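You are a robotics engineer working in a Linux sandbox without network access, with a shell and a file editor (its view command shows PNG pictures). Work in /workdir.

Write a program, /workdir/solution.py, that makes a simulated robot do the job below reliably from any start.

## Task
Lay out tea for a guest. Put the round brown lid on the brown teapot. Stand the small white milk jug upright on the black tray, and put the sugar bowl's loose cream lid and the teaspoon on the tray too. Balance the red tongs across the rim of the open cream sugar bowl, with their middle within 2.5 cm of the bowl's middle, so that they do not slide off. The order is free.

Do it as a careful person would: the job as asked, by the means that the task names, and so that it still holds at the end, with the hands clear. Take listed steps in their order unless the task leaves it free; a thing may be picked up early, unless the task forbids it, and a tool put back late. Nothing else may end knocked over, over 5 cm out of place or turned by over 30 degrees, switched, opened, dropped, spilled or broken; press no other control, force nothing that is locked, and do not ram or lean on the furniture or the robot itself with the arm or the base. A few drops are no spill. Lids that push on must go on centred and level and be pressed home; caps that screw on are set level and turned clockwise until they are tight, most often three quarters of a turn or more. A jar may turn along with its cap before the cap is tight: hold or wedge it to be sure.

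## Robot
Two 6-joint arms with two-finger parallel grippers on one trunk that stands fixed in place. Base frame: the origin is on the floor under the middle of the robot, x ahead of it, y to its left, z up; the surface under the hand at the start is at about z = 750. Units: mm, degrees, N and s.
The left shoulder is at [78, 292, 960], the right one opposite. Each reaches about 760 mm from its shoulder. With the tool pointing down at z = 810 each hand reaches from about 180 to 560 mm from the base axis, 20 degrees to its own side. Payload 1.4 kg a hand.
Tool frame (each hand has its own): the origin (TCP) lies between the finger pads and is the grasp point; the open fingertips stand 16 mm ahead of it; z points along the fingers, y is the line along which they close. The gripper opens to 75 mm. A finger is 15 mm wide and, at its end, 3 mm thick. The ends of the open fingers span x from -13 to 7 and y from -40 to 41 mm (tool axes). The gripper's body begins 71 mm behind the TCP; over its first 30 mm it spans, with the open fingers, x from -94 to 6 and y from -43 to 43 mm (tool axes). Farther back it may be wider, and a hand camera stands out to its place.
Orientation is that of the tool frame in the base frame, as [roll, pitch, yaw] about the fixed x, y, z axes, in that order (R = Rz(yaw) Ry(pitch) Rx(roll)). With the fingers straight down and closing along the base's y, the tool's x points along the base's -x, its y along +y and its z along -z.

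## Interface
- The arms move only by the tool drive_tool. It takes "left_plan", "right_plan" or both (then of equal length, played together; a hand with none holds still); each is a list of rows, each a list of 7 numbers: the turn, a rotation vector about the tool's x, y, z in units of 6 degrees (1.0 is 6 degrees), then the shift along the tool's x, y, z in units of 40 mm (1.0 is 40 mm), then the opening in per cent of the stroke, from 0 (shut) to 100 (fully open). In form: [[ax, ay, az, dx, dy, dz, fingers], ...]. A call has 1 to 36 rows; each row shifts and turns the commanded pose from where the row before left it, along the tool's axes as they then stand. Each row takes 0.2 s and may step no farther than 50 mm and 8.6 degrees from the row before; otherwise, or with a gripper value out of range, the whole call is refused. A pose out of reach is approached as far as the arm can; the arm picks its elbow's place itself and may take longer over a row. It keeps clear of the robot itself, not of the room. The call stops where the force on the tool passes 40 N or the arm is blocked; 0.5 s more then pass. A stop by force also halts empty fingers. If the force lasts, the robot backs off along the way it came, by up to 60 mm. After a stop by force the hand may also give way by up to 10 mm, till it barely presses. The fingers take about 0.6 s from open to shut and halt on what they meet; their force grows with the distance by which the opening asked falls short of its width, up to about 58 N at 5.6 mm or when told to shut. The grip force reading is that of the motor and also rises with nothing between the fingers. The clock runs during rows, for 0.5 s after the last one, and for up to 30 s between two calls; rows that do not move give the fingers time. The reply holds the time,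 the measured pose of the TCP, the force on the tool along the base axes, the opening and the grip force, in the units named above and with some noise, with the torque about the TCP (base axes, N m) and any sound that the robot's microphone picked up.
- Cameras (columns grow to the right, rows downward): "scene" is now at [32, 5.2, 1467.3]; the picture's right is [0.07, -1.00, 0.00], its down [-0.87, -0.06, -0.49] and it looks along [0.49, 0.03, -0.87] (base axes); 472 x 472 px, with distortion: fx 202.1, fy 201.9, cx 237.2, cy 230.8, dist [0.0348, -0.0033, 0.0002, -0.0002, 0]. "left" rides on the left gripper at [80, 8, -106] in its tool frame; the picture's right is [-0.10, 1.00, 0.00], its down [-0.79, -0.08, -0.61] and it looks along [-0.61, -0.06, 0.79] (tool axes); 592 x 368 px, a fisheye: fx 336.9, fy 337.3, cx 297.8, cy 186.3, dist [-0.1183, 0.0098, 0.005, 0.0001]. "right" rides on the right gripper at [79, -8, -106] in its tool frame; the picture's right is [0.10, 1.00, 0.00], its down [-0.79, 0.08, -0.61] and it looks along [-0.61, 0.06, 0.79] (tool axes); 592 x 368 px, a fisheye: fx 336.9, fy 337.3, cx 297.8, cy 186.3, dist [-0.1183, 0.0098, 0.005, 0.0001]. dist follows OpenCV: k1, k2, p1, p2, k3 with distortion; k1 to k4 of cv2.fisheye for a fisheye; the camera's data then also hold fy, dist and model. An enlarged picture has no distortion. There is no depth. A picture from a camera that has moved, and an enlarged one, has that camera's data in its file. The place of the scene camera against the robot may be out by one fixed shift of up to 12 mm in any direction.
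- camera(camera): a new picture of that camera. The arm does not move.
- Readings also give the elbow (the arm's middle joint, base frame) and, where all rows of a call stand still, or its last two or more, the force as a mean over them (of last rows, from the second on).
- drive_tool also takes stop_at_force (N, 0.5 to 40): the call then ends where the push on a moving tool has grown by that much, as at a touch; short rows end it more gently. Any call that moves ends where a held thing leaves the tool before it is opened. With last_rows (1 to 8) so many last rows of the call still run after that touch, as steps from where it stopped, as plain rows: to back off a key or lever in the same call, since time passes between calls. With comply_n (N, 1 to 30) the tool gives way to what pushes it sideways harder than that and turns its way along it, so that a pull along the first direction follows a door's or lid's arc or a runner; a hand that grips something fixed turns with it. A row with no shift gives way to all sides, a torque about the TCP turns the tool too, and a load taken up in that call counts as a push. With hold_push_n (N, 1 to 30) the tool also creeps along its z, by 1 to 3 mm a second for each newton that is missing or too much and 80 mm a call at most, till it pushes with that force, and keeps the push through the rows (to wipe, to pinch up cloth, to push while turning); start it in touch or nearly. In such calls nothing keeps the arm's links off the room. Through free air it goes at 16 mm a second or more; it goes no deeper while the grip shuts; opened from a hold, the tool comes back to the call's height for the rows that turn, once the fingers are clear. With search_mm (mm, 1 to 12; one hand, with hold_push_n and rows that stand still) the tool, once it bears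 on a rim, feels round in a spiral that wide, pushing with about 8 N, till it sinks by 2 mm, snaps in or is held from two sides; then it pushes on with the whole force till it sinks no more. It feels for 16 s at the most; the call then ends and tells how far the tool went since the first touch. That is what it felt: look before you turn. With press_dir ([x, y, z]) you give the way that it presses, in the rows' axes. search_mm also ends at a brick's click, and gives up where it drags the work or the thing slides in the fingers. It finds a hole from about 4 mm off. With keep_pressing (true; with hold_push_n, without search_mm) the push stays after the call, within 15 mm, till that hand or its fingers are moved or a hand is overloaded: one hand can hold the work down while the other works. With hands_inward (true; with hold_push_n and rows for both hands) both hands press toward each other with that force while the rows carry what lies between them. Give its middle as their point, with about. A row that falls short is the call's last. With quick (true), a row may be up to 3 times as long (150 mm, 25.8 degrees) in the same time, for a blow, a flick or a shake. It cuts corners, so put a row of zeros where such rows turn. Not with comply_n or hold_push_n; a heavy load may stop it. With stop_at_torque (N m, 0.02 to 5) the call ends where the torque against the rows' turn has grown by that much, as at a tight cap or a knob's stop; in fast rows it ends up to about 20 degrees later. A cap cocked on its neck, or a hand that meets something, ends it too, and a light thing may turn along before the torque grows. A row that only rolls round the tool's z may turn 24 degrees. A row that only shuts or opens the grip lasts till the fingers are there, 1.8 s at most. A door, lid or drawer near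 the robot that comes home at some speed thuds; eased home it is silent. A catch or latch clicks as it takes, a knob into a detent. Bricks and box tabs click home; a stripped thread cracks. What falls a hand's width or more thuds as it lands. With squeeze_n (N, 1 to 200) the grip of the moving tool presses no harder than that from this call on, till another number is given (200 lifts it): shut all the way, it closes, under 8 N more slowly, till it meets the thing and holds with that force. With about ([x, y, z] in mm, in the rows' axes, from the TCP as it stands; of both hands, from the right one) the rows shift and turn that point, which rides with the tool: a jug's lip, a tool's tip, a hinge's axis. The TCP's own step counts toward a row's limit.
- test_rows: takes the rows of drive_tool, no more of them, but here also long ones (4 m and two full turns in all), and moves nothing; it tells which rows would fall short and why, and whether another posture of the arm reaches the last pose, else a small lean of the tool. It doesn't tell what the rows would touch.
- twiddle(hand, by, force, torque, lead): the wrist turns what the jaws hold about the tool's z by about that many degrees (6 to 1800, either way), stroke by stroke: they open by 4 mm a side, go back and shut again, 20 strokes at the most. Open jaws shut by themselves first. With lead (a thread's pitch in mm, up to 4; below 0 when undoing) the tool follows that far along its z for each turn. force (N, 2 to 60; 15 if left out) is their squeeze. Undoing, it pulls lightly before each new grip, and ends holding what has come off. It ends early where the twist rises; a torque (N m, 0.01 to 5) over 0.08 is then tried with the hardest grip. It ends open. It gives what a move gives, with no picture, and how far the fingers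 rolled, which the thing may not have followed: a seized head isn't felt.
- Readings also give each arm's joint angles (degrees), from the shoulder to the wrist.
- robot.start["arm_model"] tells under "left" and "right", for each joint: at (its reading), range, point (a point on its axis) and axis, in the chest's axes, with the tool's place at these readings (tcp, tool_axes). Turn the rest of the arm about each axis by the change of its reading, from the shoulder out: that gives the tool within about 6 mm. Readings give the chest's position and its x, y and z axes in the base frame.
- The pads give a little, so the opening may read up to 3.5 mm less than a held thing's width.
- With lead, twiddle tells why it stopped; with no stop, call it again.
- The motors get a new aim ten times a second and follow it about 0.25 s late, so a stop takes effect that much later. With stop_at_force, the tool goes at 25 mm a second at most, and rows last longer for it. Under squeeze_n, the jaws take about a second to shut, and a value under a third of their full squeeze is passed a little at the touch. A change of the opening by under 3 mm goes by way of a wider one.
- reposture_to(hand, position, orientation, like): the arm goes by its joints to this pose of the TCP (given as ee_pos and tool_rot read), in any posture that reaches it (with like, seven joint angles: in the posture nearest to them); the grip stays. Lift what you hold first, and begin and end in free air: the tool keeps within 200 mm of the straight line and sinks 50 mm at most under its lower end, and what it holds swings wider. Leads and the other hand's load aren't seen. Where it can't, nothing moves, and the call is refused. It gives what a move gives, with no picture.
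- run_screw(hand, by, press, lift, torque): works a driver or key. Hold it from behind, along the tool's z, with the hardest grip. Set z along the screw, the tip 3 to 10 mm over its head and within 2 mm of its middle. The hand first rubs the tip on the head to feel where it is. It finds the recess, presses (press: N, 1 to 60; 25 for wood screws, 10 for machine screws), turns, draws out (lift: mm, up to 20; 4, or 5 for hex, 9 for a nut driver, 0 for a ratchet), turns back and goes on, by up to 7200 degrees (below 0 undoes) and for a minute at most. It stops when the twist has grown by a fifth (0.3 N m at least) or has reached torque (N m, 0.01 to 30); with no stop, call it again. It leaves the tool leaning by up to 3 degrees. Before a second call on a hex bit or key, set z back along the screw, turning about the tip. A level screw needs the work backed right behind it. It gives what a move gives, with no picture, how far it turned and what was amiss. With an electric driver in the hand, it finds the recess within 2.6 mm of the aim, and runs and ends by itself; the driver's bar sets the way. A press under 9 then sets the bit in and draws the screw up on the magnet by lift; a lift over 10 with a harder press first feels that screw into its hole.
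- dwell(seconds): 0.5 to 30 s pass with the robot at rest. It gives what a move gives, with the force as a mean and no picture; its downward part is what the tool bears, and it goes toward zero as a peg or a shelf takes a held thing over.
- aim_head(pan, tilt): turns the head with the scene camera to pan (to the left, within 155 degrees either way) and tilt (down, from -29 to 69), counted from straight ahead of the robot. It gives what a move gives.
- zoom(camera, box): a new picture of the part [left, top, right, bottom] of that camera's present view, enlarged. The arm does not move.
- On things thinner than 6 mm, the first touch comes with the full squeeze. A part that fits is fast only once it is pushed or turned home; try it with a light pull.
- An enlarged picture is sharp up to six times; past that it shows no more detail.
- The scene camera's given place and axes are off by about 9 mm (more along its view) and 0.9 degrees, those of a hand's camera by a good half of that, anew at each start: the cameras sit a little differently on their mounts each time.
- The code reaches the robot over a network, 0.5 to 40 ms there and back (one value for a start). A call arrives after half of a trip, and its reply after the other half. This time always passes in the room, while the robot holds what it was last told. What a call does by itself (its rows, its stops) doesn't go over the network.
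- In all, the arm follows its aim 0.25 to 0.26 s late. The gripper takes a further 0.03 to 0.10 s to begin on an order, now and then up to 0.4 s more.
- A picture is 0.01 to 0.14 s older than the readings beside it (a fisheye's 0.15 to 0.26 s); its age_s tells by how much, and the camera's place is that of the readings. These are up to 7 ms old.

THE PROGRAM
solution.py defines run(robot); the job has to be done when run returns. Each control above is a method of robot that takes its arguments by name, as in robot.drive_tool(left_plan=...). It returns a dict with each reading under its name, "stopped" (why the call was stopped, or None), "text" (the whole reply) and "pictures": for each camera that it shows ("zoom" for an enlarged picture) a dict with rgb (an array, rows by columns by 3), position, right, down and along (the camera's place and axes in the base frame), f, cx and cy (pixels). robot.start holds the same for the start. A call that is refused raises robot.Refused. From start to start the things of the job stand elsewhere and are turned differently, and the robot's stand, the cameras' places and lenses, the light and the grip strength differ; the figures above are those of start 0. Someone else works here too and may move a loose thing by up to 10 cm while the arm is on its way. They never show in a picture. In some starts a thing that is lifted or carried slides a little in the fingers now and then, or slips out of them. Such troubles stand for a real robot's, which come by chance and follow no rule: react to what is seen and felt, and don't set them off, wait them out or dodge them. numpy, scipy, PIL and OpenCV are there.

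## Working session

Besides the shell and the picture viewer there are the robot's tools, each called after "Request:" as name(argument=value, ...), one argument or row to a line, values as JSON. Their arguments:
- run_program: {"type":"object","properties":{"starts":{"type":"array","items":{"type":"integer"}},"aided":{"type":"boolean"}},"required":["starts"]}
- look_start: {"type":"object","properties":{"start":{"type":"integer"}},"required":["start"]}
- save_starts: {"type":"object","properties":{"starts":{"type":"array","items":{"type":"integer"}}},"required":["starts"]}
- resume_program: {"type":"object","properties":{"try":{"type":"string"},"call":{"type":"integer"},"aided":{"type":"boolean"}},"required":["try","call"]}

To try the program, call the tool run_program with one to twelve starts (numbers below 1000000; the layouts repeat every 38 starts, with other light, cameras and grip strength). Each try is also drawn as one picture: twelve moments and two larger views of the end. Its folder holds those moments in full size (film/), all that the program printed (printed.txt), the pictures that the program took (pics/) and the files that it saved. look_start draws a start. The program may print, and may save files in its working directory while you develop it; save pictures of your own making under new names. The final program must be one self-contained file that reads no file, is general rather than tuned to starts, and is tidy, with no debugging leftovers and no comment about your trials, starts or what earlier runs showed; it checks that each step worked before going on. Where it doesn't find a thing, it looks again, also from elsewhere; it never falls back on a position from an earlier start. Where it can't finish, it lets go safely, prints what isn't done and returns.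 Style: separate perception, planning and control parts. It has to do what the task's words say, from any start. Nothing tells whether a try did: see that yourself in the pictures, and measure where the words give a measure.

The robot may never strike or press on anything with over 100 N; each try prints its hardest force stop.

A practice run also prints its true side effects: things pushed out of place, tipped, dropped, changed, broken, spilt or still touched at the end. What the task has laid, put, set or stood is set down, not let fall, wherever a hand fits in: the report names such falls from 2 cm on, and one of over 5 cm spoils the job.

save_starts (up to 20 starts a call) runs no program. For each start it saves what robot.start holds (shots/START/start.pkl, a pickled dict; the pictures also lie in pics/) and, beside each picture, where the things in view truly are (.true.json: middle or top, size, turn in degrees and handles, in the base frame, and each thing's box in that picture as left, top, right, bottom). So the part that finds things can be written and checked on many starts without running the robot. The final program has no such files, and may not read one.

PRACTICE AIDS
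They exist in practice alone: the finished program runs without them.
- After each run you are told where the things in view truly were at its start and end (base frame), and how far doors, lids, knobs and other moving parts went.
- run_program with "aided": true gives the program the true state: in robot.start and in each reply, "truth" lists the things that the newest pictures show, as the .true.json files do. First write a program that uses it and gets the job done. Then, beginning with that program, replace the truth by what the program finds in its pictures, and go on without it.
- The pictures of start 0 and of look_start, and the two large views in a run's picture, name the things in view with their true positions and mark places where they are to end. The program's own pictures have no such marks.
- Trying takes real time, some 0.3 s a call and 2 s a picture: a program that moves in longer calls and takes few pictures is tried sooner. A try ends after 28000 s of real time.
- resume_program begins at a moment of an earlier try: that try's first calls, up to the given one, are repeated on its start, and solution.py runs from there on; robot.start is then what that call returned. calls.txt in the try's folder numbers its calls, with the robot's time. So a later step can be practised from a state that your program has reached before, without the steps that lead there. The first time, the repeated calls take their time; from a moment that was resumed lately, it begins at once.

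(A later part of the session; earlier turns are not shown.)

```bash
cd /workdir && cat dev/rec.py && cat build.sh && wc -l parts/*.py && ls runs | tail -20
```

```text
import pickle, time, traceback
class Rec:
    def __init__(s, robot):
        s._r = robot; s.start = robot.start; s.Refused = robot.Refused; s.log = [('start', s._clean(robot.start))]; s.f = open('dbg.txt', 'w'); s.t = 0
    def _clean(s, r):
        d = {k: v for k, v in r.items() if k != 'pictures'}; d['pictures'] = {k: dict(v) for k, v in r.get('pictures', {}).items()}; return d
    def tr(s, d):
        T = {t['name']: t for t in d.get('truth') or [] if 'centre' in t and 'yaw' in t}; s.last = getattr(s, 'last', {})
        for n, t in T.items():
            now = np.r_[t['centre'], t.get('tilt') or 0]
            if n in s.last and np.abs(now - s.last[n]).max() > 1.5:
                extra = now[:3] - vec(*s.last['teapot'][:2], 0) - 2.8 * heading(s.potyaw) if n == 'teapot lid' and 'teapot' in s.last and now[2] > 830 else ''
                print('%d        TRUE' % len(s.log), n, now, t['yaw'], extra, file=s.f, flush=True)
            if n not in s.last or np.abs(now - s.last[n]).max() > 1.5: s.last[n] = now
            if n == 'teapot': s.potyaw = t['yaw']
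    def __getattr__(s, name):
        def call(**kw):
            r = getattr(s._r, name)(**kw); d = s._clean(r); d['args'] = kw; s.tr(d); s.log.append((name, d)); s.t = r.get('time_s', s.t); return r
        return call
REC = None
def dbg(*a):
    np.set_printoptions(precision=2, suppress=True, linewidth=200)
    print('%d %.1f' % (len(REC.log) - 1, REC.t), *[round(float(x), 2) if isinstance(x, (float, np.floating)) else x for x in a], file=REC.f, flush=True)
_run = run
def run(robot):
    global REC
    REC = Rec(robot)
    try: _run(REC)
    except Exception:
        dbg(traceback.format_exc()); print('CRASH', traceback.format_exc()[-300:])
    finally:
        pickle.dump(REC.log, open('log.pkl', 'wb'))
#!/bin/bash
# usage: build.sh [experiment file]
cd /workdir
cat parts/[a-y]_*.py $1 dev/rec.py > solution.py
python3 -m py_compile solution.py
   95 parts/a_head.py
   35 parts/a_kin.py
  166 parts/b_view.py
  272 parts/c_rims.py
  114 parts/d_stencil.py
   48 parts/e_hand.py
  128 parts/e_scene.py
  151 parts/f_calib.py
  337 parts/g_plan.py
  227 parts/h_control.py
  270 parts/i_job.py
 1843 total
009_start45
009_start49
009_start51
009_start53
009_start57
009_start65
009_start69
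009_start70
009_start71
009_start72
009_start73
009_start74
010_start19
011_start1
012_start1
013_start1
013_start3
014_start1
014_start2
014_start4
```

```bash
cd /workdir && cat parts/a_head.py parts/a_kin.py parts/b_view.py
```

```text
"""Lay out tea for a guest with a two-armed robot.

The file has five parts: geometry, perception, calibration, planning and control; the job itself
comes last. Lengths are in mm and angles in degrees, in the robot's base frame unless stated.
"""
import copy
from contextlib import suppress
from dataclasses import dataclass, field, replace

import cv2
import numpy as np
from scipy.interpolate import CubicSpline
from scipy.spatial.transform import Rotation

# ======================================================================================
# Geometry
# ======================================================================================

HANDS = ('left', 'right')
DESK = 750.0
UP = np.array([0.0, 0.0, 1.0])


def vec(*values):
    return np.array(values, float)


def turn(rotvec):
    """Rotation matrix of a rotation vector in degrees."""
    return cv2.Rodrigues(np.radians(np.asarray(rotvec, float)))[0]


def rotvec_of(matrix):
    return np.degrees(Rotation.from_matrix(matrix).as_rotvec())


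def yawed(angle):
    return turn([0.0, 0.0, angle])


def heading(angle):
    """Level unit vector(s) at the given yaw."""
    a = np.radians(angle)
    return np.stack([np.cos(a), np.sin(a), 0 * a], -1)


def bearing(v):
    return np.degrees(np.arctan2(v[..., 1], v[..., 0]))


def wrap(angle):
    return (angle + 180.0) % 360.0 - 180.0


def level(v):
    return np.asarray(v, float) * [1.0, 1.0, 0.0]


def span(v):
    """Level length of vector(s)."""
    return np.hypot(v[..., 0], v[..., 1])


def pointing(yaw, pitch):
    """Tool axes with the fingers `pitch` off straight down towards `yaw`, closing level."""
    yaw, pitch = np.broadcast_arrays(np.radians(yaw), np.radians(pitch))
    cy, sy, cp, sp = np.cos(yaw), np.sin(yaw), np.cos(pitch), np.sin(pitch)
    return np.stack([np.stack([-cp * cy, -cp * sy, -sp], -1),
                     np.stack([-sy, cy, 0 * cy], -1),
                     np.stack([sp * cy, sp * sy, -cp], -1)], -1)


@dataclass
class Pose:
    """A place `p` and axes `R` (as columns)."""
    p: np.ndarray
    R: np.ndarray

    def __matmul__(self, other):
        return Pose(self.p + self.R @ other.p, self.R @ other.R)

    def inverse(self):
        return Pose(-self.R.T @ self.p, self.R.T)

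    def apply(self, points):
        return np.asarray(points) @ self.R.T + self.p

    def local(self, points):
        return (np.asarray(points) - self.p) @ self.R

    def shifted(self, by):
        return Pose(self.p + by, self.R)

    def toward(self, other, share):
        return Pose(self.p + share * (other.p - self.p), turn(share * rotvec_of(other.R @ self.R.T)) @ self.R)


# ---- The arms: joints are base, shoulder, elbow, wrist pitch, wrist side and roll ----

SHOULDERS = {'left': vec(60, 300, 960), 'right': vec(60, -300, 960)}
SHOULDER_OUT, UPPER_ARM, FOREARM, WRIST_LINK = 20.0, 264.0, vec(245, 60), 74.0
WRIST_TO_TCP = vec(44, 0, 166.3)


def joints_for(hand, p, R):
    """Joint angles for TCP places and axes (any number), and by how many mm the arm could stretch further."""
    wrist = p - R @ WRIST_TO_TCP - SHOULDERS[hand]
    base = bearing(wrist)
    out, z = heading(base), R[..., 2]
    pitch = np.arctan2((z * out).sum(-1), -z[..., 2])
    side = np.arcsin(np.clip((z * heading(base + 90)).sum(-1), -1, 1))
    ahead = np.cos(pitch)[..., None] * out + np.sin(pitch)[..., None] * UP
    roll = np.arctan2(-(R[..., 1] * ahead).sum(-1), -(R[..., 0] * ahead).sum(-1))
    r, h = span(wrist) - SHOULDER_OUT - WRIST_LINK * np.sin(pitch), wrist[..., 2] + WRIST_LINK * np.cos(pitch)
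    a, b, d = UPPER_ARM, np.hypot(*FOREARM), np.hypot(r, h)
    bend = np.arccos(np.clip((d * d - a * a - b * b) / (2 * a * b), -1, 1))
    shoulder = np.arctan2(r, h) - np.arctan2(b * np.sin(bend), a + b * np.cos(bend))
    elbow = bend + np.arctan2(FOREARM[1], FOREARM[0])
    angles = [np.radians(base), shoulder, elbow, np.pi - pitch - shoulder - elbow, side, roll]
    return np.degrees(np.stack(angles, -1)), a + b - d


def pose_at(hand, joints):
    """The TCP's pose at the given joint angles."""
    base, shoulder, elbow, wrist, side, roll = joints
    slants = np.radians(np.cumsum([90, shoulder - 90, elbow, -90, 90 + wrist]))
    lengths = vec(SHOULDER_OUT, UPPER_ARM, *FOREARM, WRIST_LINK)
    R = pointing(base, 180 - shoulder - elbow - wrist) @ turn([-side, 0, 0]) @ turn([0, 0, -roll])
    return Pose(SHOULDERS[hand] + lengths @ np.sin(slants) * heading(base) + lengths @ np.cos(slants) * UP
                + R @ WRIST_TO_TCP, R)


# ======================================================================================
# Perception
# ======================================================================================

class View:
    """A picture with its camera: projects points, casts rays and holds derived images."""

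    def __init__(self, picture):
        self.rgb = np.asarray(picture['rgb'], np.float32)
        u, _, v = np.linalg.svd(np.c_[picture['right'], picture['down'], picture['along']])
        self.pose = Pose(vec(*picture['position']), u @ v)
        self.focal = vec(picture['f'], picture.get('fy', picture['f']))
        self.centre = vec(picture['cx'], picture['cy'])
        self.dist = picture.get('dist')
        self.fisheye = picture.get('model') == 'fisheye'
        self.valid = np.ones(self.rgb.shape[:2], bool)
        self.layers = {}

    def seen_from(self, pose):
        """The same picture, taken to be seen from another camera pose."""
        other = copy.copy(self)
        other.pose = pose
        return other

    def project(self, points):
        q = self.pose.local(points)
        x, y, z, k = q[..., 0], q[..., 1], q[..., 2], self.dist
        if self.fisheye:
            r = np.hypot(x, y)
            t = np.minimum(np.arctan2(r, z), 1.6)
            scale = t * (1 + k[0] * t**2 + k[1] * t**4 + k[2] * t**6 + k[3] * t**8) / np.maximum(r, 1e-9)
            u, v = x * scale, y * scale
        else:
            u, v = x / np.maximum(z, 1.0), y / np.maximum(z, 1.0)
            if k is not None:
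                r2 = np.minimum(u * u + v * v, 5.0)
                scale = 1 + k[0] * r2 + k[1] * r2**2 + k[4] * r2**3
                u, v = (u * scale + 2 * k[2] * u * v + k[3] * (r2 + 2 * u * u),
                        v * scale + k[2] * (r2 + 2 * v * v) + 2 * k[3] * u * v)
        return np.stack([u, v], -1) * self.focal + self.centre

    def rays(self, pixels):
        n, k = (np.atleast_2d(pixels) - self.centre) / self.focal, self.dist
        if self.fisheye:
            r = np.linalg.norm(n, axis=1)
            t = r.copy()
            for _ in range(20):
                t = r / (1 + k[0] * t**2 + k[1] * t**4 + k[2] * t**6 + k[3] * t**8)
            d = np.c_[n * (np.sin(t) / np.maximum(r, 1e-9))[:, None], np.cos(t)]
        else:
            if k is not None:
                n = cv2.undistortPoints(n[:, None], np.eye(3), np.array(k))[:, 0]
            d = np.c_[n, np.ones(len(n))]
        return d / np.linalg.norm(d, axis=1)[:, None] @ self.pose.R.T

    def at_height(self, pixels, z):
        d = self.rays(pixels)
        return self.pose.p + d * ((z - self.pose.p[2]) / d[:, 2])[:, None]

    def shows(self, pixels, border=1):
        height, width = self.valid.shape
        u, v = pixels[..., 0], pixels[..., 1]
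        inside = (u >= border) & (u <= width - 1 - border) & (v >= border) & (v <= height - 1 - border)
        return inside & self.valid[np.clip(v, 0, height - 1).astype(int), np.clip(u, 0, width - 1).astype(int)]

    def layer(self, name):
        """One colour feature as an image, on a log scale on which the desk is about zero."""
        if name not in self.layers:
            self.layers[name] = np.ascontiguousarray(LAYERS[name](self), np.float32)
        return self.layers[name]

    def values(self, name, points):
        """A layer's values at 3D points; NaN where they are out of view."""
        pixels = self.project(points)
        return np.where(self.shows(pixels), sample(self.layer(name), pixels), np.nan)

    def without(self, layer):
        """The same view with the places where a layer is high marked as not valid."""
        other = copy.copy(self)
        other.valid = self.valid & (cv2.dilate(self.layer(layer), np.ones((7, 7))) < 0.5)
        return other


def sample(image, pixels):
    grid = np.clip(pixels, -9, 9999).astype(np.float32).reshape(-1, pixels.shape[-2], 2)
    found = cv2.remap(image, grid[..., 0], grid[..., 1], cv2.INTER_LINEAR, borderMode=cv2.BORDER_REPLICATE)
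    return found.reshape(pixels.shape[:-1] + image.shape[2:])


def blur(image, sigma):
    return cv2.GaussianBlur(image, (0, 0), sigma)


def log_colour(view):
    """Log colour relative to the desk, which is the commonest of the brighter colours."""
    pixels = view.rgb[view.valid][::7]
    desk = np.median(pixels[pixels.sum(1) >= np.percentile(pixels.sum(1), 45)], 0)
    return np.log((blur(view.rgb, 0.8) / desk + 0.07) / 1.07)


def glints(view):
    """Where a small highlight on something dark is near."""
    light, patch = view.layer('light'), cv2.getStructuringElement(cv2.MORPH_ELLIPSE, (13, 13))
    ground = cv2.morphologyEx(light, cv2.MORPH_OPEN, patch)
    return cv2.dilate(ramp(light - ground, 0.4, 0.9) * ramp(light, -0.6, -0.1) * ramp(ground, -0.4, -0.7), patch)


def edge_directions(view, faint):
    """Edges as (cos, sin) of twice their normal's angle, at most of unit length; `faint` ones get half that."""
    dy, dx = np.gradient(view.layer('colour'), axis=(0, 1))
    dx, dy = (np.dstack([d / 1.7, 1.15 * (d - d.mean(2, keepdims=True))]) for d in (dx, dy))
    xx, yy, xy = (blur((a * b).sum(2), 1.0) for a, b in ((dx, dx), (dy, dy), (dx, dy)))
    return np.dstack([xx - yy, 2 * xy]) / (xx + yy + faint**2)[..., None] * view.valid[..., None]


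LAYERS = {
    'colour': log_colour,
    'light': lambda v: np.log(np.exp(v.layer('colour')).mean(2)),
    'dark': lambda v: -v.layer('light'),
    'red': lambda v: v.layer('colour')[..., 0] - v.layer('colour')[..., 1],
    'blue': lambda v: v.layer('colour')[..., 2] - v.layer('colour')[..., 0],
    'brown': lambda v: ramp(v.layer('red'), 0.15, 0.3) * ramp(v.layer('blue'), -0.25, -0.45),
    'scarlet': lambda v: ramp(v.layer('red'), 0.6, 1.1),
    'black': lambda v: ramp(v.layer('light'), -0.8, -1.4),
    'china': lambda v: ramp(v.layer('blue'), 0.03, 0.15) + 0.5 * ramp(v.layer('light'), 0.0, 0.3),
    'edges': lambda v: edge_directions(v, 0.02),
    'bold edges': lambda v: edge_directions(v, 0.08),
    'glint': glints,
}


def ramp(x, zero, one):
    return np.clip((x - zero) / (one - zero), 0.0, 1.0)


def plan_view(views, eye, x_range, y_range, step=1.0, z=DESK):
    """Redraw views that share one eye as if it looked straight down; a pixel is `step` mm at height z."""
    xs, ys = np.arange(x_range[1], x_range[0], -step), np.arange(y_range[1], y_range[0], -step)
    grid = np.stack(np.broadcast_arrays(xs[:, None], ys[None, :], z), -1)
    total, weight = np.zeros(grid.shape, np.float32), np.zeros(grid.shape[:2], np.float32)
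    for view in views:
        pixels = view.project(grid)
        size = vec(*view.rgb.shape[1::-1])
        inward = np.minimum(pixels, size - pixels).min(-1)
        w = view.shows(pixels) * np.clip(inward / 20, 0.01, 1) * (view.focal[0] / 200) ** 4
        total += w[..., None] * sample(view.rgb, pixels)
        weight += w
    plan = View(dict(rgb=total / np.maximum(weight, 1e-9)[..., None], position=eye,
                     right=[0, -1, 0], down=[-1, 0, 0], along=[0, 0, -1], f=(eye[2] - z) / step,
                     cx=(ys[0] - eye[1]) / step, cy=(xs[0] - eye[0]) / step))
    plan.valid = weight > 0
    return plan


def match_exposure(tile, overview):
    """Scale an enlarged picture's colours to those of the whole picture."""
    height, width = tile.rgb.shape[:2]
    pixels = np.stack(np.meshgrid(np.arange(4.0, width, 8), np.arange(4.0, height, 8)), -1)
    there = overview.project(tile.pose.p + 1000 * tile.rays(pixels.reshape(-1, 2))).reshape(pixels.shape)
    own = sample(blur(tile.rgb, 3), pixels).reshape(-1, 3)
    other = sample(overview.rgb, there).reshape(-1, 3)
    good = (np.minimum(own, other).min(1) > 25) & (np.maximum(own, other).max(1) < 240)
    if good.sum() > 50:
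        tile.rgb = tile.rgb * np.median(other[good] / own[good], 0)
```

```bash
cd /workdir && cat parts/h_control.py
```

```text
# ======================================================================================
# Control
# ======================================================================================

class Setback(Exception):
    """A step did not go as planned; the desk is to be looked at afresh."""


class Motors:
    """Turns paths into drive rows and keeps track of what each hand was last told. Poses are as the motors read them."""

    def __init__(self, robot):
        self.robot = robot
        self.state = robot.start
        self.aim = {hand: self.reading(hand) for hand in HANDS}
        self.opening = dict.fromkeys(HANDS, FULL_GAP)

    def reading(self, hand):
        R = Rotation.from_euler('xyz', self.state[hand + '_tool_rot'], degrees=True).as_matrix()
        return Pose(vec(*self.state[hand + '_ee_pos']), R)

    def gap(self, hand):
        return self.state[hand + '_finger_gap']

    def row(self, change, opening):
        return [*(rotvec_of(change.R) / 6).tolist(), *(change.p / 40).tolist(), 100 * min(opening / FULL_GAP, 1.0)]

    def rows(self, hand, path, step):
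        rows, now = [], self.aim[hand]
        for goal in path:
            count = int(np.ceil(max(np.linalg.norm(goal.p - now.p) / step,
                                    np.linalg.norm(rotvec_of(now.R.T @ goal.R)) / min(7.5, step / 3), 1e-6)))
            for left in range(count, 0, -1):
                after = now.toward(goal, 1 / left)
                rows.append(self.row(now.inverse() @ after, self.opening[hand]))
                now = after
        return rows

    def drive(self, paths, step=40.0, **options):
        """Move hands through poses, at most `step` mm a row. True if nothing cut the move short."""
        plans = {hand: self.rows(hand, path, step) for hand, path in paths.items()}
        length = max(map(len, plans.values()))
        for hand, rows in plans.items():
            rows += [self.row(STILL, self.opening[hand])] * (length - len(rows))
        for first in range(0, length, 36):
            self.state = self.robot.drive_tool(**{hand + '_plan': rows[first:first + 36]
                                                  for hand, rows in plans.items()}, **options)
            if self.state['stopped'] or 'short by' in self.state['text']:
                dbg('      stop:', self.state['stopped'] or self.state['text'][self.state['text'].index('short by') - 100:][:250])
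                for hand, path in paths.items():
                    self.aim[hand] = self.aim_after_stop(hand, path, options)
                return False
        self.aim.update({hand: path[-1] for hand, path in paths.items()})
        return True

    def aim_after_stop(self, hand, path, options):
        """A touch leaves the command on its line, as far as the tool got; other stops leave it at the tool."""
        now, start = self.reading(hand), self.aim[hand]
        if 'stop_at_force' not in options:
            return now
        way = path[-1].p - start.p
        return start.toward(path[-1], (now.p - start.p) @ way / (way @ way))

    def shut(self, hand, force):
        self.opening[hand] = 0.0
        self.drive({hand: [self.aim[hand]]}, squeeze_n=force)

    def open(self, hand, gap):
        """Open the fingers gently, so that a springy thing doesn't jump."""
        gaps = np.r_[np.linspace(self.gap(hand) + 4, gap, 5), gap]
        self.opening[hand] = gap
        self.state = self.robot.drive_tool(**{hand + '_plan': [self.row(STILL, float(g)) for g in gaps]})

    def wait(self):
        self.state = self.robot.dwell(seconds=0.5)


STILL = Pose(np.zeros(3), np.eye(3))
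PARKED = {'left': Pose(vec(220, 480, 1000), pointing(45, 0)), 'right': Pose(vec(220, -480, 1000), pointing(-45, 0))}


class Arm:
    """One arm, moved in true coordinates. While it holds a thing, `load` is its name and `held` its pose in tool axes."""

    def __init__(self, motors, hand):
        self.motors, self.hand = motors, hand
        self.model = ArmModel(hand)
        self.load = self.held = None

    def where(self):
        return self.model.true(self.motors.reading(self.hand))

    def drive(self, path, step, **options):
        whole = self.motors.drive({self.hand: path}, step, **options)
        self.check_load()
        return whole

    def check_load(self):
        if self.load:
            name, (least, most) = self.load, GRIPS[self.load].held
            if not least < self.motors.gap(self.hand) < most:
                self.load = None
                raise Setback('the %s is not in the hand (%.0f mm between the fingers)' % (name, self.motors.gap(self.hand)))

    def follow(self, path, step):
        if not self.drive([self.model.reading_for(pose) for pose in path], step):
            raise Setback('the %s arm was stopped' % self.hand)

    def swing(self, reading):
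        """Go round the shoulder to a pose, high above the things."""
        p, R = sweep(self.hand, self.motors.aim[self.hand], reading, 0, 7)
        self.drive([Pose(*pose) for pose in zip(p[1:], R[1:])], 40)

    def travel(self, goal, things):
        """Move the empty hand over the things to a pose."""
        way = route(self.hand, self.where(), goal, hand_points(FULL_GAP), obstacles(things), 35)
        if way is None:
            raise Setback('there is no way for the %s hand' % self.hand)
        self.follow(way[1][2::2] + [goal], 45)

    def withdraw(self, things):
        try:
            self.travel(self.model.true(PARKED[self.hand]), things)
        except Setback:
            self.rise(max(960 - self.where().p[2], 0))
            self.swing(PARKED[self.hand])

    def approach(self, goal, tolerance):
        """Come down to a pose in ever smaller steps, making up for the joints' give as it shows."""
        want = self.model.reading_for(goal)
        for _ in range(7):
            now, aim = self.motors.reading(self.hand), self.motors.aim[self.hand]
            miss, twist = want.p - now.p, rotvec_of(want.R @ now.R.T)
            dbg('    miss', miss, twist)
            if span(miss) < tolerance and -1.5 * tolerance < miss[2] < 3 and np.abs(twist).max() < 1.5:
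                break
            if miss[2] < -3:
                miss[2] *= 0.8
            elif 0 < miss[2] < 3:
                miss[2] = 0
            if not self.drive([Pose(aim.p + miss, turn(0.7 * twist) @ aim.R)], 15):
                raise Setback('the %s hand met something' % self.hand)

    def touch_down(self, z):
        """Lower the hand, which should touch at TCP height z, till it does. Returns how far above z that is."""
        for _ in range(3):
            before, aim = self.where().p[2], self.motors.aim[self.hand]
            lag = self.motors.reading(self.hand).p[2] - aim.p[2]
            untouched = self.drive([aim.shifted(-max(before - z + 20 - lag, 8) * UP)], 3, stop_at_force=7)
            now = self.where().p[2]
            dbg('    touch', before - z, now - z, not untouched, self.motors.state[self.hand + '_wrist_force'])
            if before - now < 1 or now < z - 14 or (now < z + 3 and not untouched):
                break
        return now - z

    def creep(self, goal):
        """Lower the hand in small steps, steering it over a pose, till it bears lightly on something there.

        Returns how far above the pose it has come to rest.
        """
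        want = self.model.reading_for(goal)
        for _ in range(12):
            miss, aim = want.p - self.motors.reading(self.hand).p, self.motors.aim[self.hand]
            dbg('    creep', miss, aim.p[2] - want.p[2], self.motors.state[self.hand + '_wrist_force'])
            if aim.p[2] < want.p[2] - 11 or miss[2] > 3:
                break
            self.drive([aim.shifted(0.8 * level(miss) - 3 * UP)], 15)
        return self.where().p[2] - goal.p[2]

    def relax(self):
        """Stop pressing, without moving."""
        now, aim = self.motors.reading(self.hand), self.motors.aim[self.hand]
        self.drive([Pose(vec(*aim.p[:2], max(aim.p[2], now.p[2])), aim.R)], 15)

    def rise(self, by):
        now, aim = self.motors.reading(self.hand), self.motors.aim[self.hand]
        self.drive([Pose(vec(*aim.p[:2], now.p[2] + by + 8), aim.R)], 12)

    def grasp(self, name, pose):
        self.held = gripped(name, self.where(), pose)
        self.motors.shut(self.hand, 30)
        dbg('gap', self.motors.gap(self.hand))
        self.load = name
        self.check_load()

    def let_go(self):
        self.relax()
        gap, self.load = GRIPS[self.load].gap, None
        self.motors.open(self.hand, gap)


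# Middles and half widths of the enlarged pictures that cover the desk.
TILES = [(310, y, 215) for y in (-390, -90, 210, 510)] + [(640, y, 225) for y in (-300, 0, 280, 540)]
DESK_AREA = (130, 900), (-560, 720)


class Cameras:
    """Takes pictures and turns them into views from where the cameras truly are."""

    def __init__(self, robot, motors):
        self.robot, self.motors = robot, motors
        self.head = np.zeros(6)
        self.mounts = {hand: motors.reading(hand).inverse() @ View(robot.start['pictures'][hand]).pose for hand in HANDS}

    def desk(self):
        """A plan view of the whole desk from the head."""
        whole = View(self.robot.camera(camera='scene')['pictures']['scene'])
        views, size = [whole], vec(*whole.rgb.shape[1::-1])
        for x, y, half in TILES:
            half *= whole.focal[0] / np.linalg.norm(vec(x, y, DESK) - whole.pose.p)
            middle = np.clip(whole.project(vec(x, y, DESK)), half + 1, size - half - 1)
            box = np.r_[middle - half, middle + half].tolist()
            views.append(View(self.robot.zoom(camera='scene', box=box)['pictures']['zoom']))
            match_exposure(views[-1], whole)
        camera = corrected(whole.pose, self.head)
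        return plan_view([view.seen_from(camera) for view in views], camera.p, *DESK_AREA)

    def raw_look(self, hand):
        self.motors.wait()
        return Look(hand, self.motors.reading(hand), View(self.robot.camera(camera=hand)['pictures'][hand]))

    def look(self, arm):
        look = self.raw_look(arm.hand)
        hide_gripper(look.view, arm.model.mount, self.motors.gap(arm.hand))
        return look.view.seen_from(arm.model.camera(look.reading))
```

```bash
cd /workdir && cat parts/i_job.py
```

```text
# ======================================================================================
# The job
# ======================================================================================

# Pitch, swing and height of the looks that calibrate a hand; the second set is for when the first isn't enough.
CALIBRATION_LOOKS = (((15, -25, 945), (35, 0, 925), (20, 25, 935)), ((25, -10, 960), (10, 10, 930), (30, 30, 970)))
# Bearing, distance and pitch of the looks with which a hand searches the desk.
SEARCH_LOOKS = ((0, 420, 0), (-35, 430, 0), (-60, 300, -15), (25, 300, -15), (-20, 520, 15))
# Shifts along and across the line of sight with which the teapot's lid is tried, one after the other.
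LID_NUDGES = ((0, 0), (0, 0), (2.5, 0), (-2.5, 0), (0, 2), (0, -2))
MOST_MOVES, MOST_FAILURES, MOST_SEARCHES = 18, 5, 3
TASKS = {POT_LID: 'the lid is not on the teapot', BOWL_LID: "the sugar bowl's lid is not on the tray",
         SPOON: 'the teaspoon is not on the tray', JUG: 'the milk jug is not on the tray',
         TONGS: 'the tongs are not across the sugar bowl'}


class Job:
    """Looks at the desk, moves one thing, and looks again, until all is laid out."""

    def __init__(self, robot):
        self.robot = robot
        self.motors = Motors(robot)
        self.cameras = Cameras(robot, self.motors)
        self.arms = {hand: Arm(self.motors, hand) for hand in HANDS}
        self.things, self.bare = {}, np.zeros((0, 3))
        self.failed, self.empty_places = [], []
        self.lid_sits = False
        self.searches = 0

    def work(self):
        self.motors.drive({hand: [PARKED[hand]] for hand in HANDS})
        self.robot.aim_head(pan=8, tilt=56)
        self.calibrate()
        self.survey()
        for _ in range(MOST_MOVES):
            todo = [name for name in self.unfinished() if {name, GOALS[name]} <= self.things.keys()
                    and sum(move.name == name for move in self.failed) < MOST_FAILURES]
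            move = choose_move(todo, self.things, self.bare, self.failed)
            if move is None:
                break
            self.carry_out(move)
            self.survey()
            if move.final and move.name in self.unfinished() and not any(move is other for other in self.failed):
                print('The %s did not stay in its place.' % move.name)
                self.failed.append(move)

    def unfinished(self):
        return [name for name in GOALS if not is_done(name, self.things) or (name == POT_LID and not self.lid_sits)]

    # ---- Getting to know the desk ----

    def calibrate(self):
        for _ in range(3):
            plan = self.cameras.desk()
            things = {name: pose for name in RIMS if (pose := find_round(plan, name))}
            if len(things) >= 3:
                break
        if not things:
            raise Setback('none of the china is in sight')
        calibration, looks, hands = Calibration(plan, things), [], HANDS
        for styles in CALIBRATION_LOOKS:
            for hand in hands:
                own = []
                for style in styles:
                    self.arms[hand].swing(look_pose(hand, self.cameras.mounts[hand], style, things))
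                    own.append(self.cameras.raw_look(hand))
                self.arms[hand].swing(PARKED[hand])
                looks += own
                mount = find_mount([look.view for look in looks if look.hand == hand], self.cameras.mounts[hand])
                dbg('mount', mount and mount.p - self.cameras.mounts[hand].p)
                calibration.arms[hand].mount = mount or self.cameras.mounts[hand]
                for look in own:
                    hide_gripper(look.view, calibration.arms[hand].mount, FULL_GAP)
            agreed = calibration.solve(looks)
            dbg('calib', agreed, calibration.head, *[a.errors for a in calibration.arms.values()])
            hands = [hand for hand in HANDS if agreed[hand] < 5 or calibration.arms[hand].mount is self.cameras.mounts[hand]]
            if not hands:
                break
        self.cameras.head = calibration.head
        for hand, arm in self.arms.items():
            arm.model = calibration.arms[hand]

    def survey(self):
        """Find all things afresh; one that is hidden now keeps the place where it last was."""
        plan = self.cameras.desk()
        seen = read_desk(plan, self.things, self.empty_places)
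        if TEAPOT in seen and POT_LID not in seen and is_done(POT_LID, self.things):
            del self.things[POT_LID]
        self.things.update(seen)
        self.bare = bare_places(plan)
        dbg('survey', len(seen), len(self.bare), {n: np.r_[p.p, bearing(p.R[:, 0])].round(1).tolist() for n, p in seen.items()})
        if SHAPES.keys() - self.things.keys() and self.searches < MOST_SEARCHES:
            self.searches += 1
            self.search()
        self.lid_sits &= is_done(POT_LID, self.things)

    def search(self):
        """Look for missing things with the hands' cameras."""
        for hand, arm in self.arms.items():
            for angle, radius, pitch in SEARCH_LOOKS:
                missing = SHAPES.keys() - self.things.keys()
                if missing:
                    angle *= 1 if hand == 'left' else -1
                    arm.swing(Pose(level(SHOULDERS[hand]) + radius * heading(angle) + 980 * UP, pointing(angle, pitch)))
                    view = self.cameras.look(arm)
                    seen = read_desk(plan_view([view], view.pose.p, *DESK_AREA), self.things, self.empty_places)
                    dbg('search', missing, list(seen))
                    self.things.update({name: seen[name] for name in missing & seen.keys()})
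            arm.swing(PARKED[hand])

    def refind(self, view, name, reach, before=()):
        """Measure a thing in a hand view; if it isn't there, forget its place."""
        found = locate(view, name, self.things[name], reach, before)
        if found is None:
            raise Setback('the %s is not where it was' % name)
        self.things[name] = found
        return found

    # ---- Moving one thing ----

    def carry_out(self, move):
        arm, origin = self.arms[move.hand], self.things[move.name]
        dbg('MOVE', move.name, move.hand, move.cost, move.final, np.degrees(np.arcsin(-move.grasp.R[2, 0])), move.grasp.p, move.goal.p)
        try:
            if self.take(arm, move):
                self.put(arm, move.seats)
        except Setback as why:
            print('Moving the %s: %s.' % (move.name, why))
            dbg('SETBACK', why)
            self.failed.append(move)
            self.recover(arm, origin)
        arm.withdraw(self.things)

    def take(self, arm, move):
        """Grasp and lift a thing. False if a close look shows that there is no need to."""
        name, planned = move.name, self.things[move.name]
        self.motors.opening[arm.hand] = GRIPS[name].gap
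        arm.travel(first_look_pose(name, arm.hand, move.grasp, self.things), self.things)
        try:
            pose = self.refind(self.cameras.look(arm), name, 24)
        except Setback:
            self.empty_places.append(planned.p)
            self.things.pop(name)
            raise
        arm.approach(moved_along(move.grasp, name, planned, pose).shifted((36 if name == JUG else 20) * UP), 3)
        view = self.cameras.look(arm)
        if name == POT_LID and is_done(name, self.things) and self.check_lid(view):
            return False
        grasp = moved_along(move.grasp, name, planned, self.refind(view, name, 10))
        if name == SPOON:
            arm.approach(grasp.shifted(8 * UP), 2)
            arm.touch_down(grasp.p[2] - 1)
            arm.relax()
        else:
            arm.approach(grasp, 1.5)
        pose = self.refind(self.cameras.look(arm), name, 8)
        dbg('pad at', arm.where().local(pose.apply(GRIPS[name].point)))
        arm.grasp(name, pose)
        arm.rise(LIFT - 6)
        self.watch_load(arm)
        return True

    def watch_load(self, arm):
        """Look whether the thing is still in the hand and how it sits there. Returns the view."""
        view, tool = self.cameras.look(arm), arm.where()
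        arm.check_load()
        if arm.load in RIMS:
            seen = sight_close(view, arm.load, tool @ arm.held, 10, 5.0, 6.0)
            new = tool.inverse() @ seen.pose
            dbg('  held', self.motors.gap(arm.hand), seen.support, new.apply(GRIPS[arm.load].point), 'tilt', rotvec_of(new.R @ arm.held.R.T))
            if seen.support > 0.45:
                arm.held = new
        return view

    def put(self, arm, seats):
        """Carry the held thing to one of the seats, set it down and let go."""
        name = arm.load
        carry = plan_carry(name, arm.hand, arm.where(), arm.held, seats, self.things)
        if carry is None:
            raise Setback('there is no way to carry it')
        _, goal, way = carry
        dbg('carry', carry[0], goal.p, max(p.p[2] for p in way) - way[0].p[2])
        arm.follow(way[1:], 25)
        support = support_of(name, goal.p[2])
        if support == TEAPOT:
            goal = self.seat_lid(arm, goal)
        else:
            goal = self.aim_at_seat(arm, goal, 22)
            release = goal @ arm.held.inverse()
            arm.approach(release.shifted(12 * UP), 2.5)
            if arm.touch_down(release.p[2]) > 12:
                raise Setback('something is in its place')
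        arm.let_go()
        self.things[name] = goal
        if support == TEAPOT:
            arm.rise(12)
            self.check_lid(self.cameras.look(arm))
        arm.rise(HOVER - 12 * (support == TEAPOT))

    def aim_at_seat(self, arm, goal, reach):
        """Look at the held thing and at what is to bear it; returns the goal as it is now."""
        name, view = arm.load, self.watch_load(arm)
        before = [(name, arm.where() @ arm.held)] if name in RIMS else []
        if support := support_of(name, goal.p[2]):
            old = self.things[support]
            return goal.shifted(self.refind(view, support, reach, before).p - old.p)
        before += [(other, self.things[other]) for other in (JUG, BOWL_LID) if other != name and other in self.things]
        if TRAY in self.things and on_tray(self.things[TRAY], goal.p) and not dark_around(view, goal.p, before):
            raise Setback('the tray is not where it was')
        return goal

    def seat_lid(self, arm, goal):
        """Centre the lid over the teapot by sight and lower it till it has sunk into the opening."""
        goal = self.aim_at_seat(arm, goal, 22)
        for along, across in LID_NUDGES:
            arm.approach((goal @ arm.held.inverse()).shifted(19 * UP), 2)
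            goal = self.aim_at_seat(arm, goal, 6)
            sideways = unit(level(arm.where().R[:, 1]))
            release = (goal @ arm.held.inverse()).shifted(along * np.cross(sideways, UP) + across * sideways)
            arm.approach(release.shifted(12 * UP), 1)
            above = arm.creep(release)
            dbg('  lid above', above)
            if above < 3.5:
                return goal
            arm.rise(16)
        arm.approach((goal @ arm.held.inverse()).shifted(12 * UP), 1)
        arm.creep(goal @ arm.held.inverse())
        return goal

    def check_lid(self, view):
        """Whether a hand view shows the lid level and in the middle of the teapot."""
        lid = sight_close(view, POT_LID, lid_on(self.things[TEAPOT]), 12, 4.0, 8.0)
        pot = sight_close(view, TEAPOT, self.things[TEAPOT], 6, 3.0, 0.5, [(POT_LID, lid.pose)])
        tilt = np.degrees(np.arccos(lid.pose.R[2, 2]))
        dbg('  check lid', lid.support, tilt, lid.pose.p - lid_on(self.things[TEAPOT]).p, pot.support, lid.pose.p - lid_on(pot.pose).p)
        self.lid_sits = bool(lid.support > 0.35 and tilt < 4.5)
        return self.lid_sits

    def recover(self, arm, origin):
        """Set a held thing back where it came from, or else down where it is, and clear the hand."""
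        try:
            if arm.load:
                arm.rise(12)
                self.put(arm, Seats(origin.p[None], np.zeros(1)))
                return
        except Setback as why:
            dbg('SETBACK 2', why)
        self.set_down(arm)
        arm.rise(HOVER)

    def set_down(self, arm):
        with suppress(Setback):
            if arm.load:
                arm.touch_down(DESK + arm.where().p[2] - (arm.where() @ arm.held).p[2])
                arm.let_go()


def run(robot):
    job = Job(robot)
    try:
        job.work()
    except (Setback, robot.Refused) as why:
        print('Stopped: %s.' % why)
        for arm in job.arms.values():
            job.set_down(arm)
            arm.withdraw(job.things)
    unfinished = job.unfinished()
    print('Not done: %s.' % '; '.join(TASKS[name] for name in unfinished) if unfinished else 'Tea is laid out.')
```

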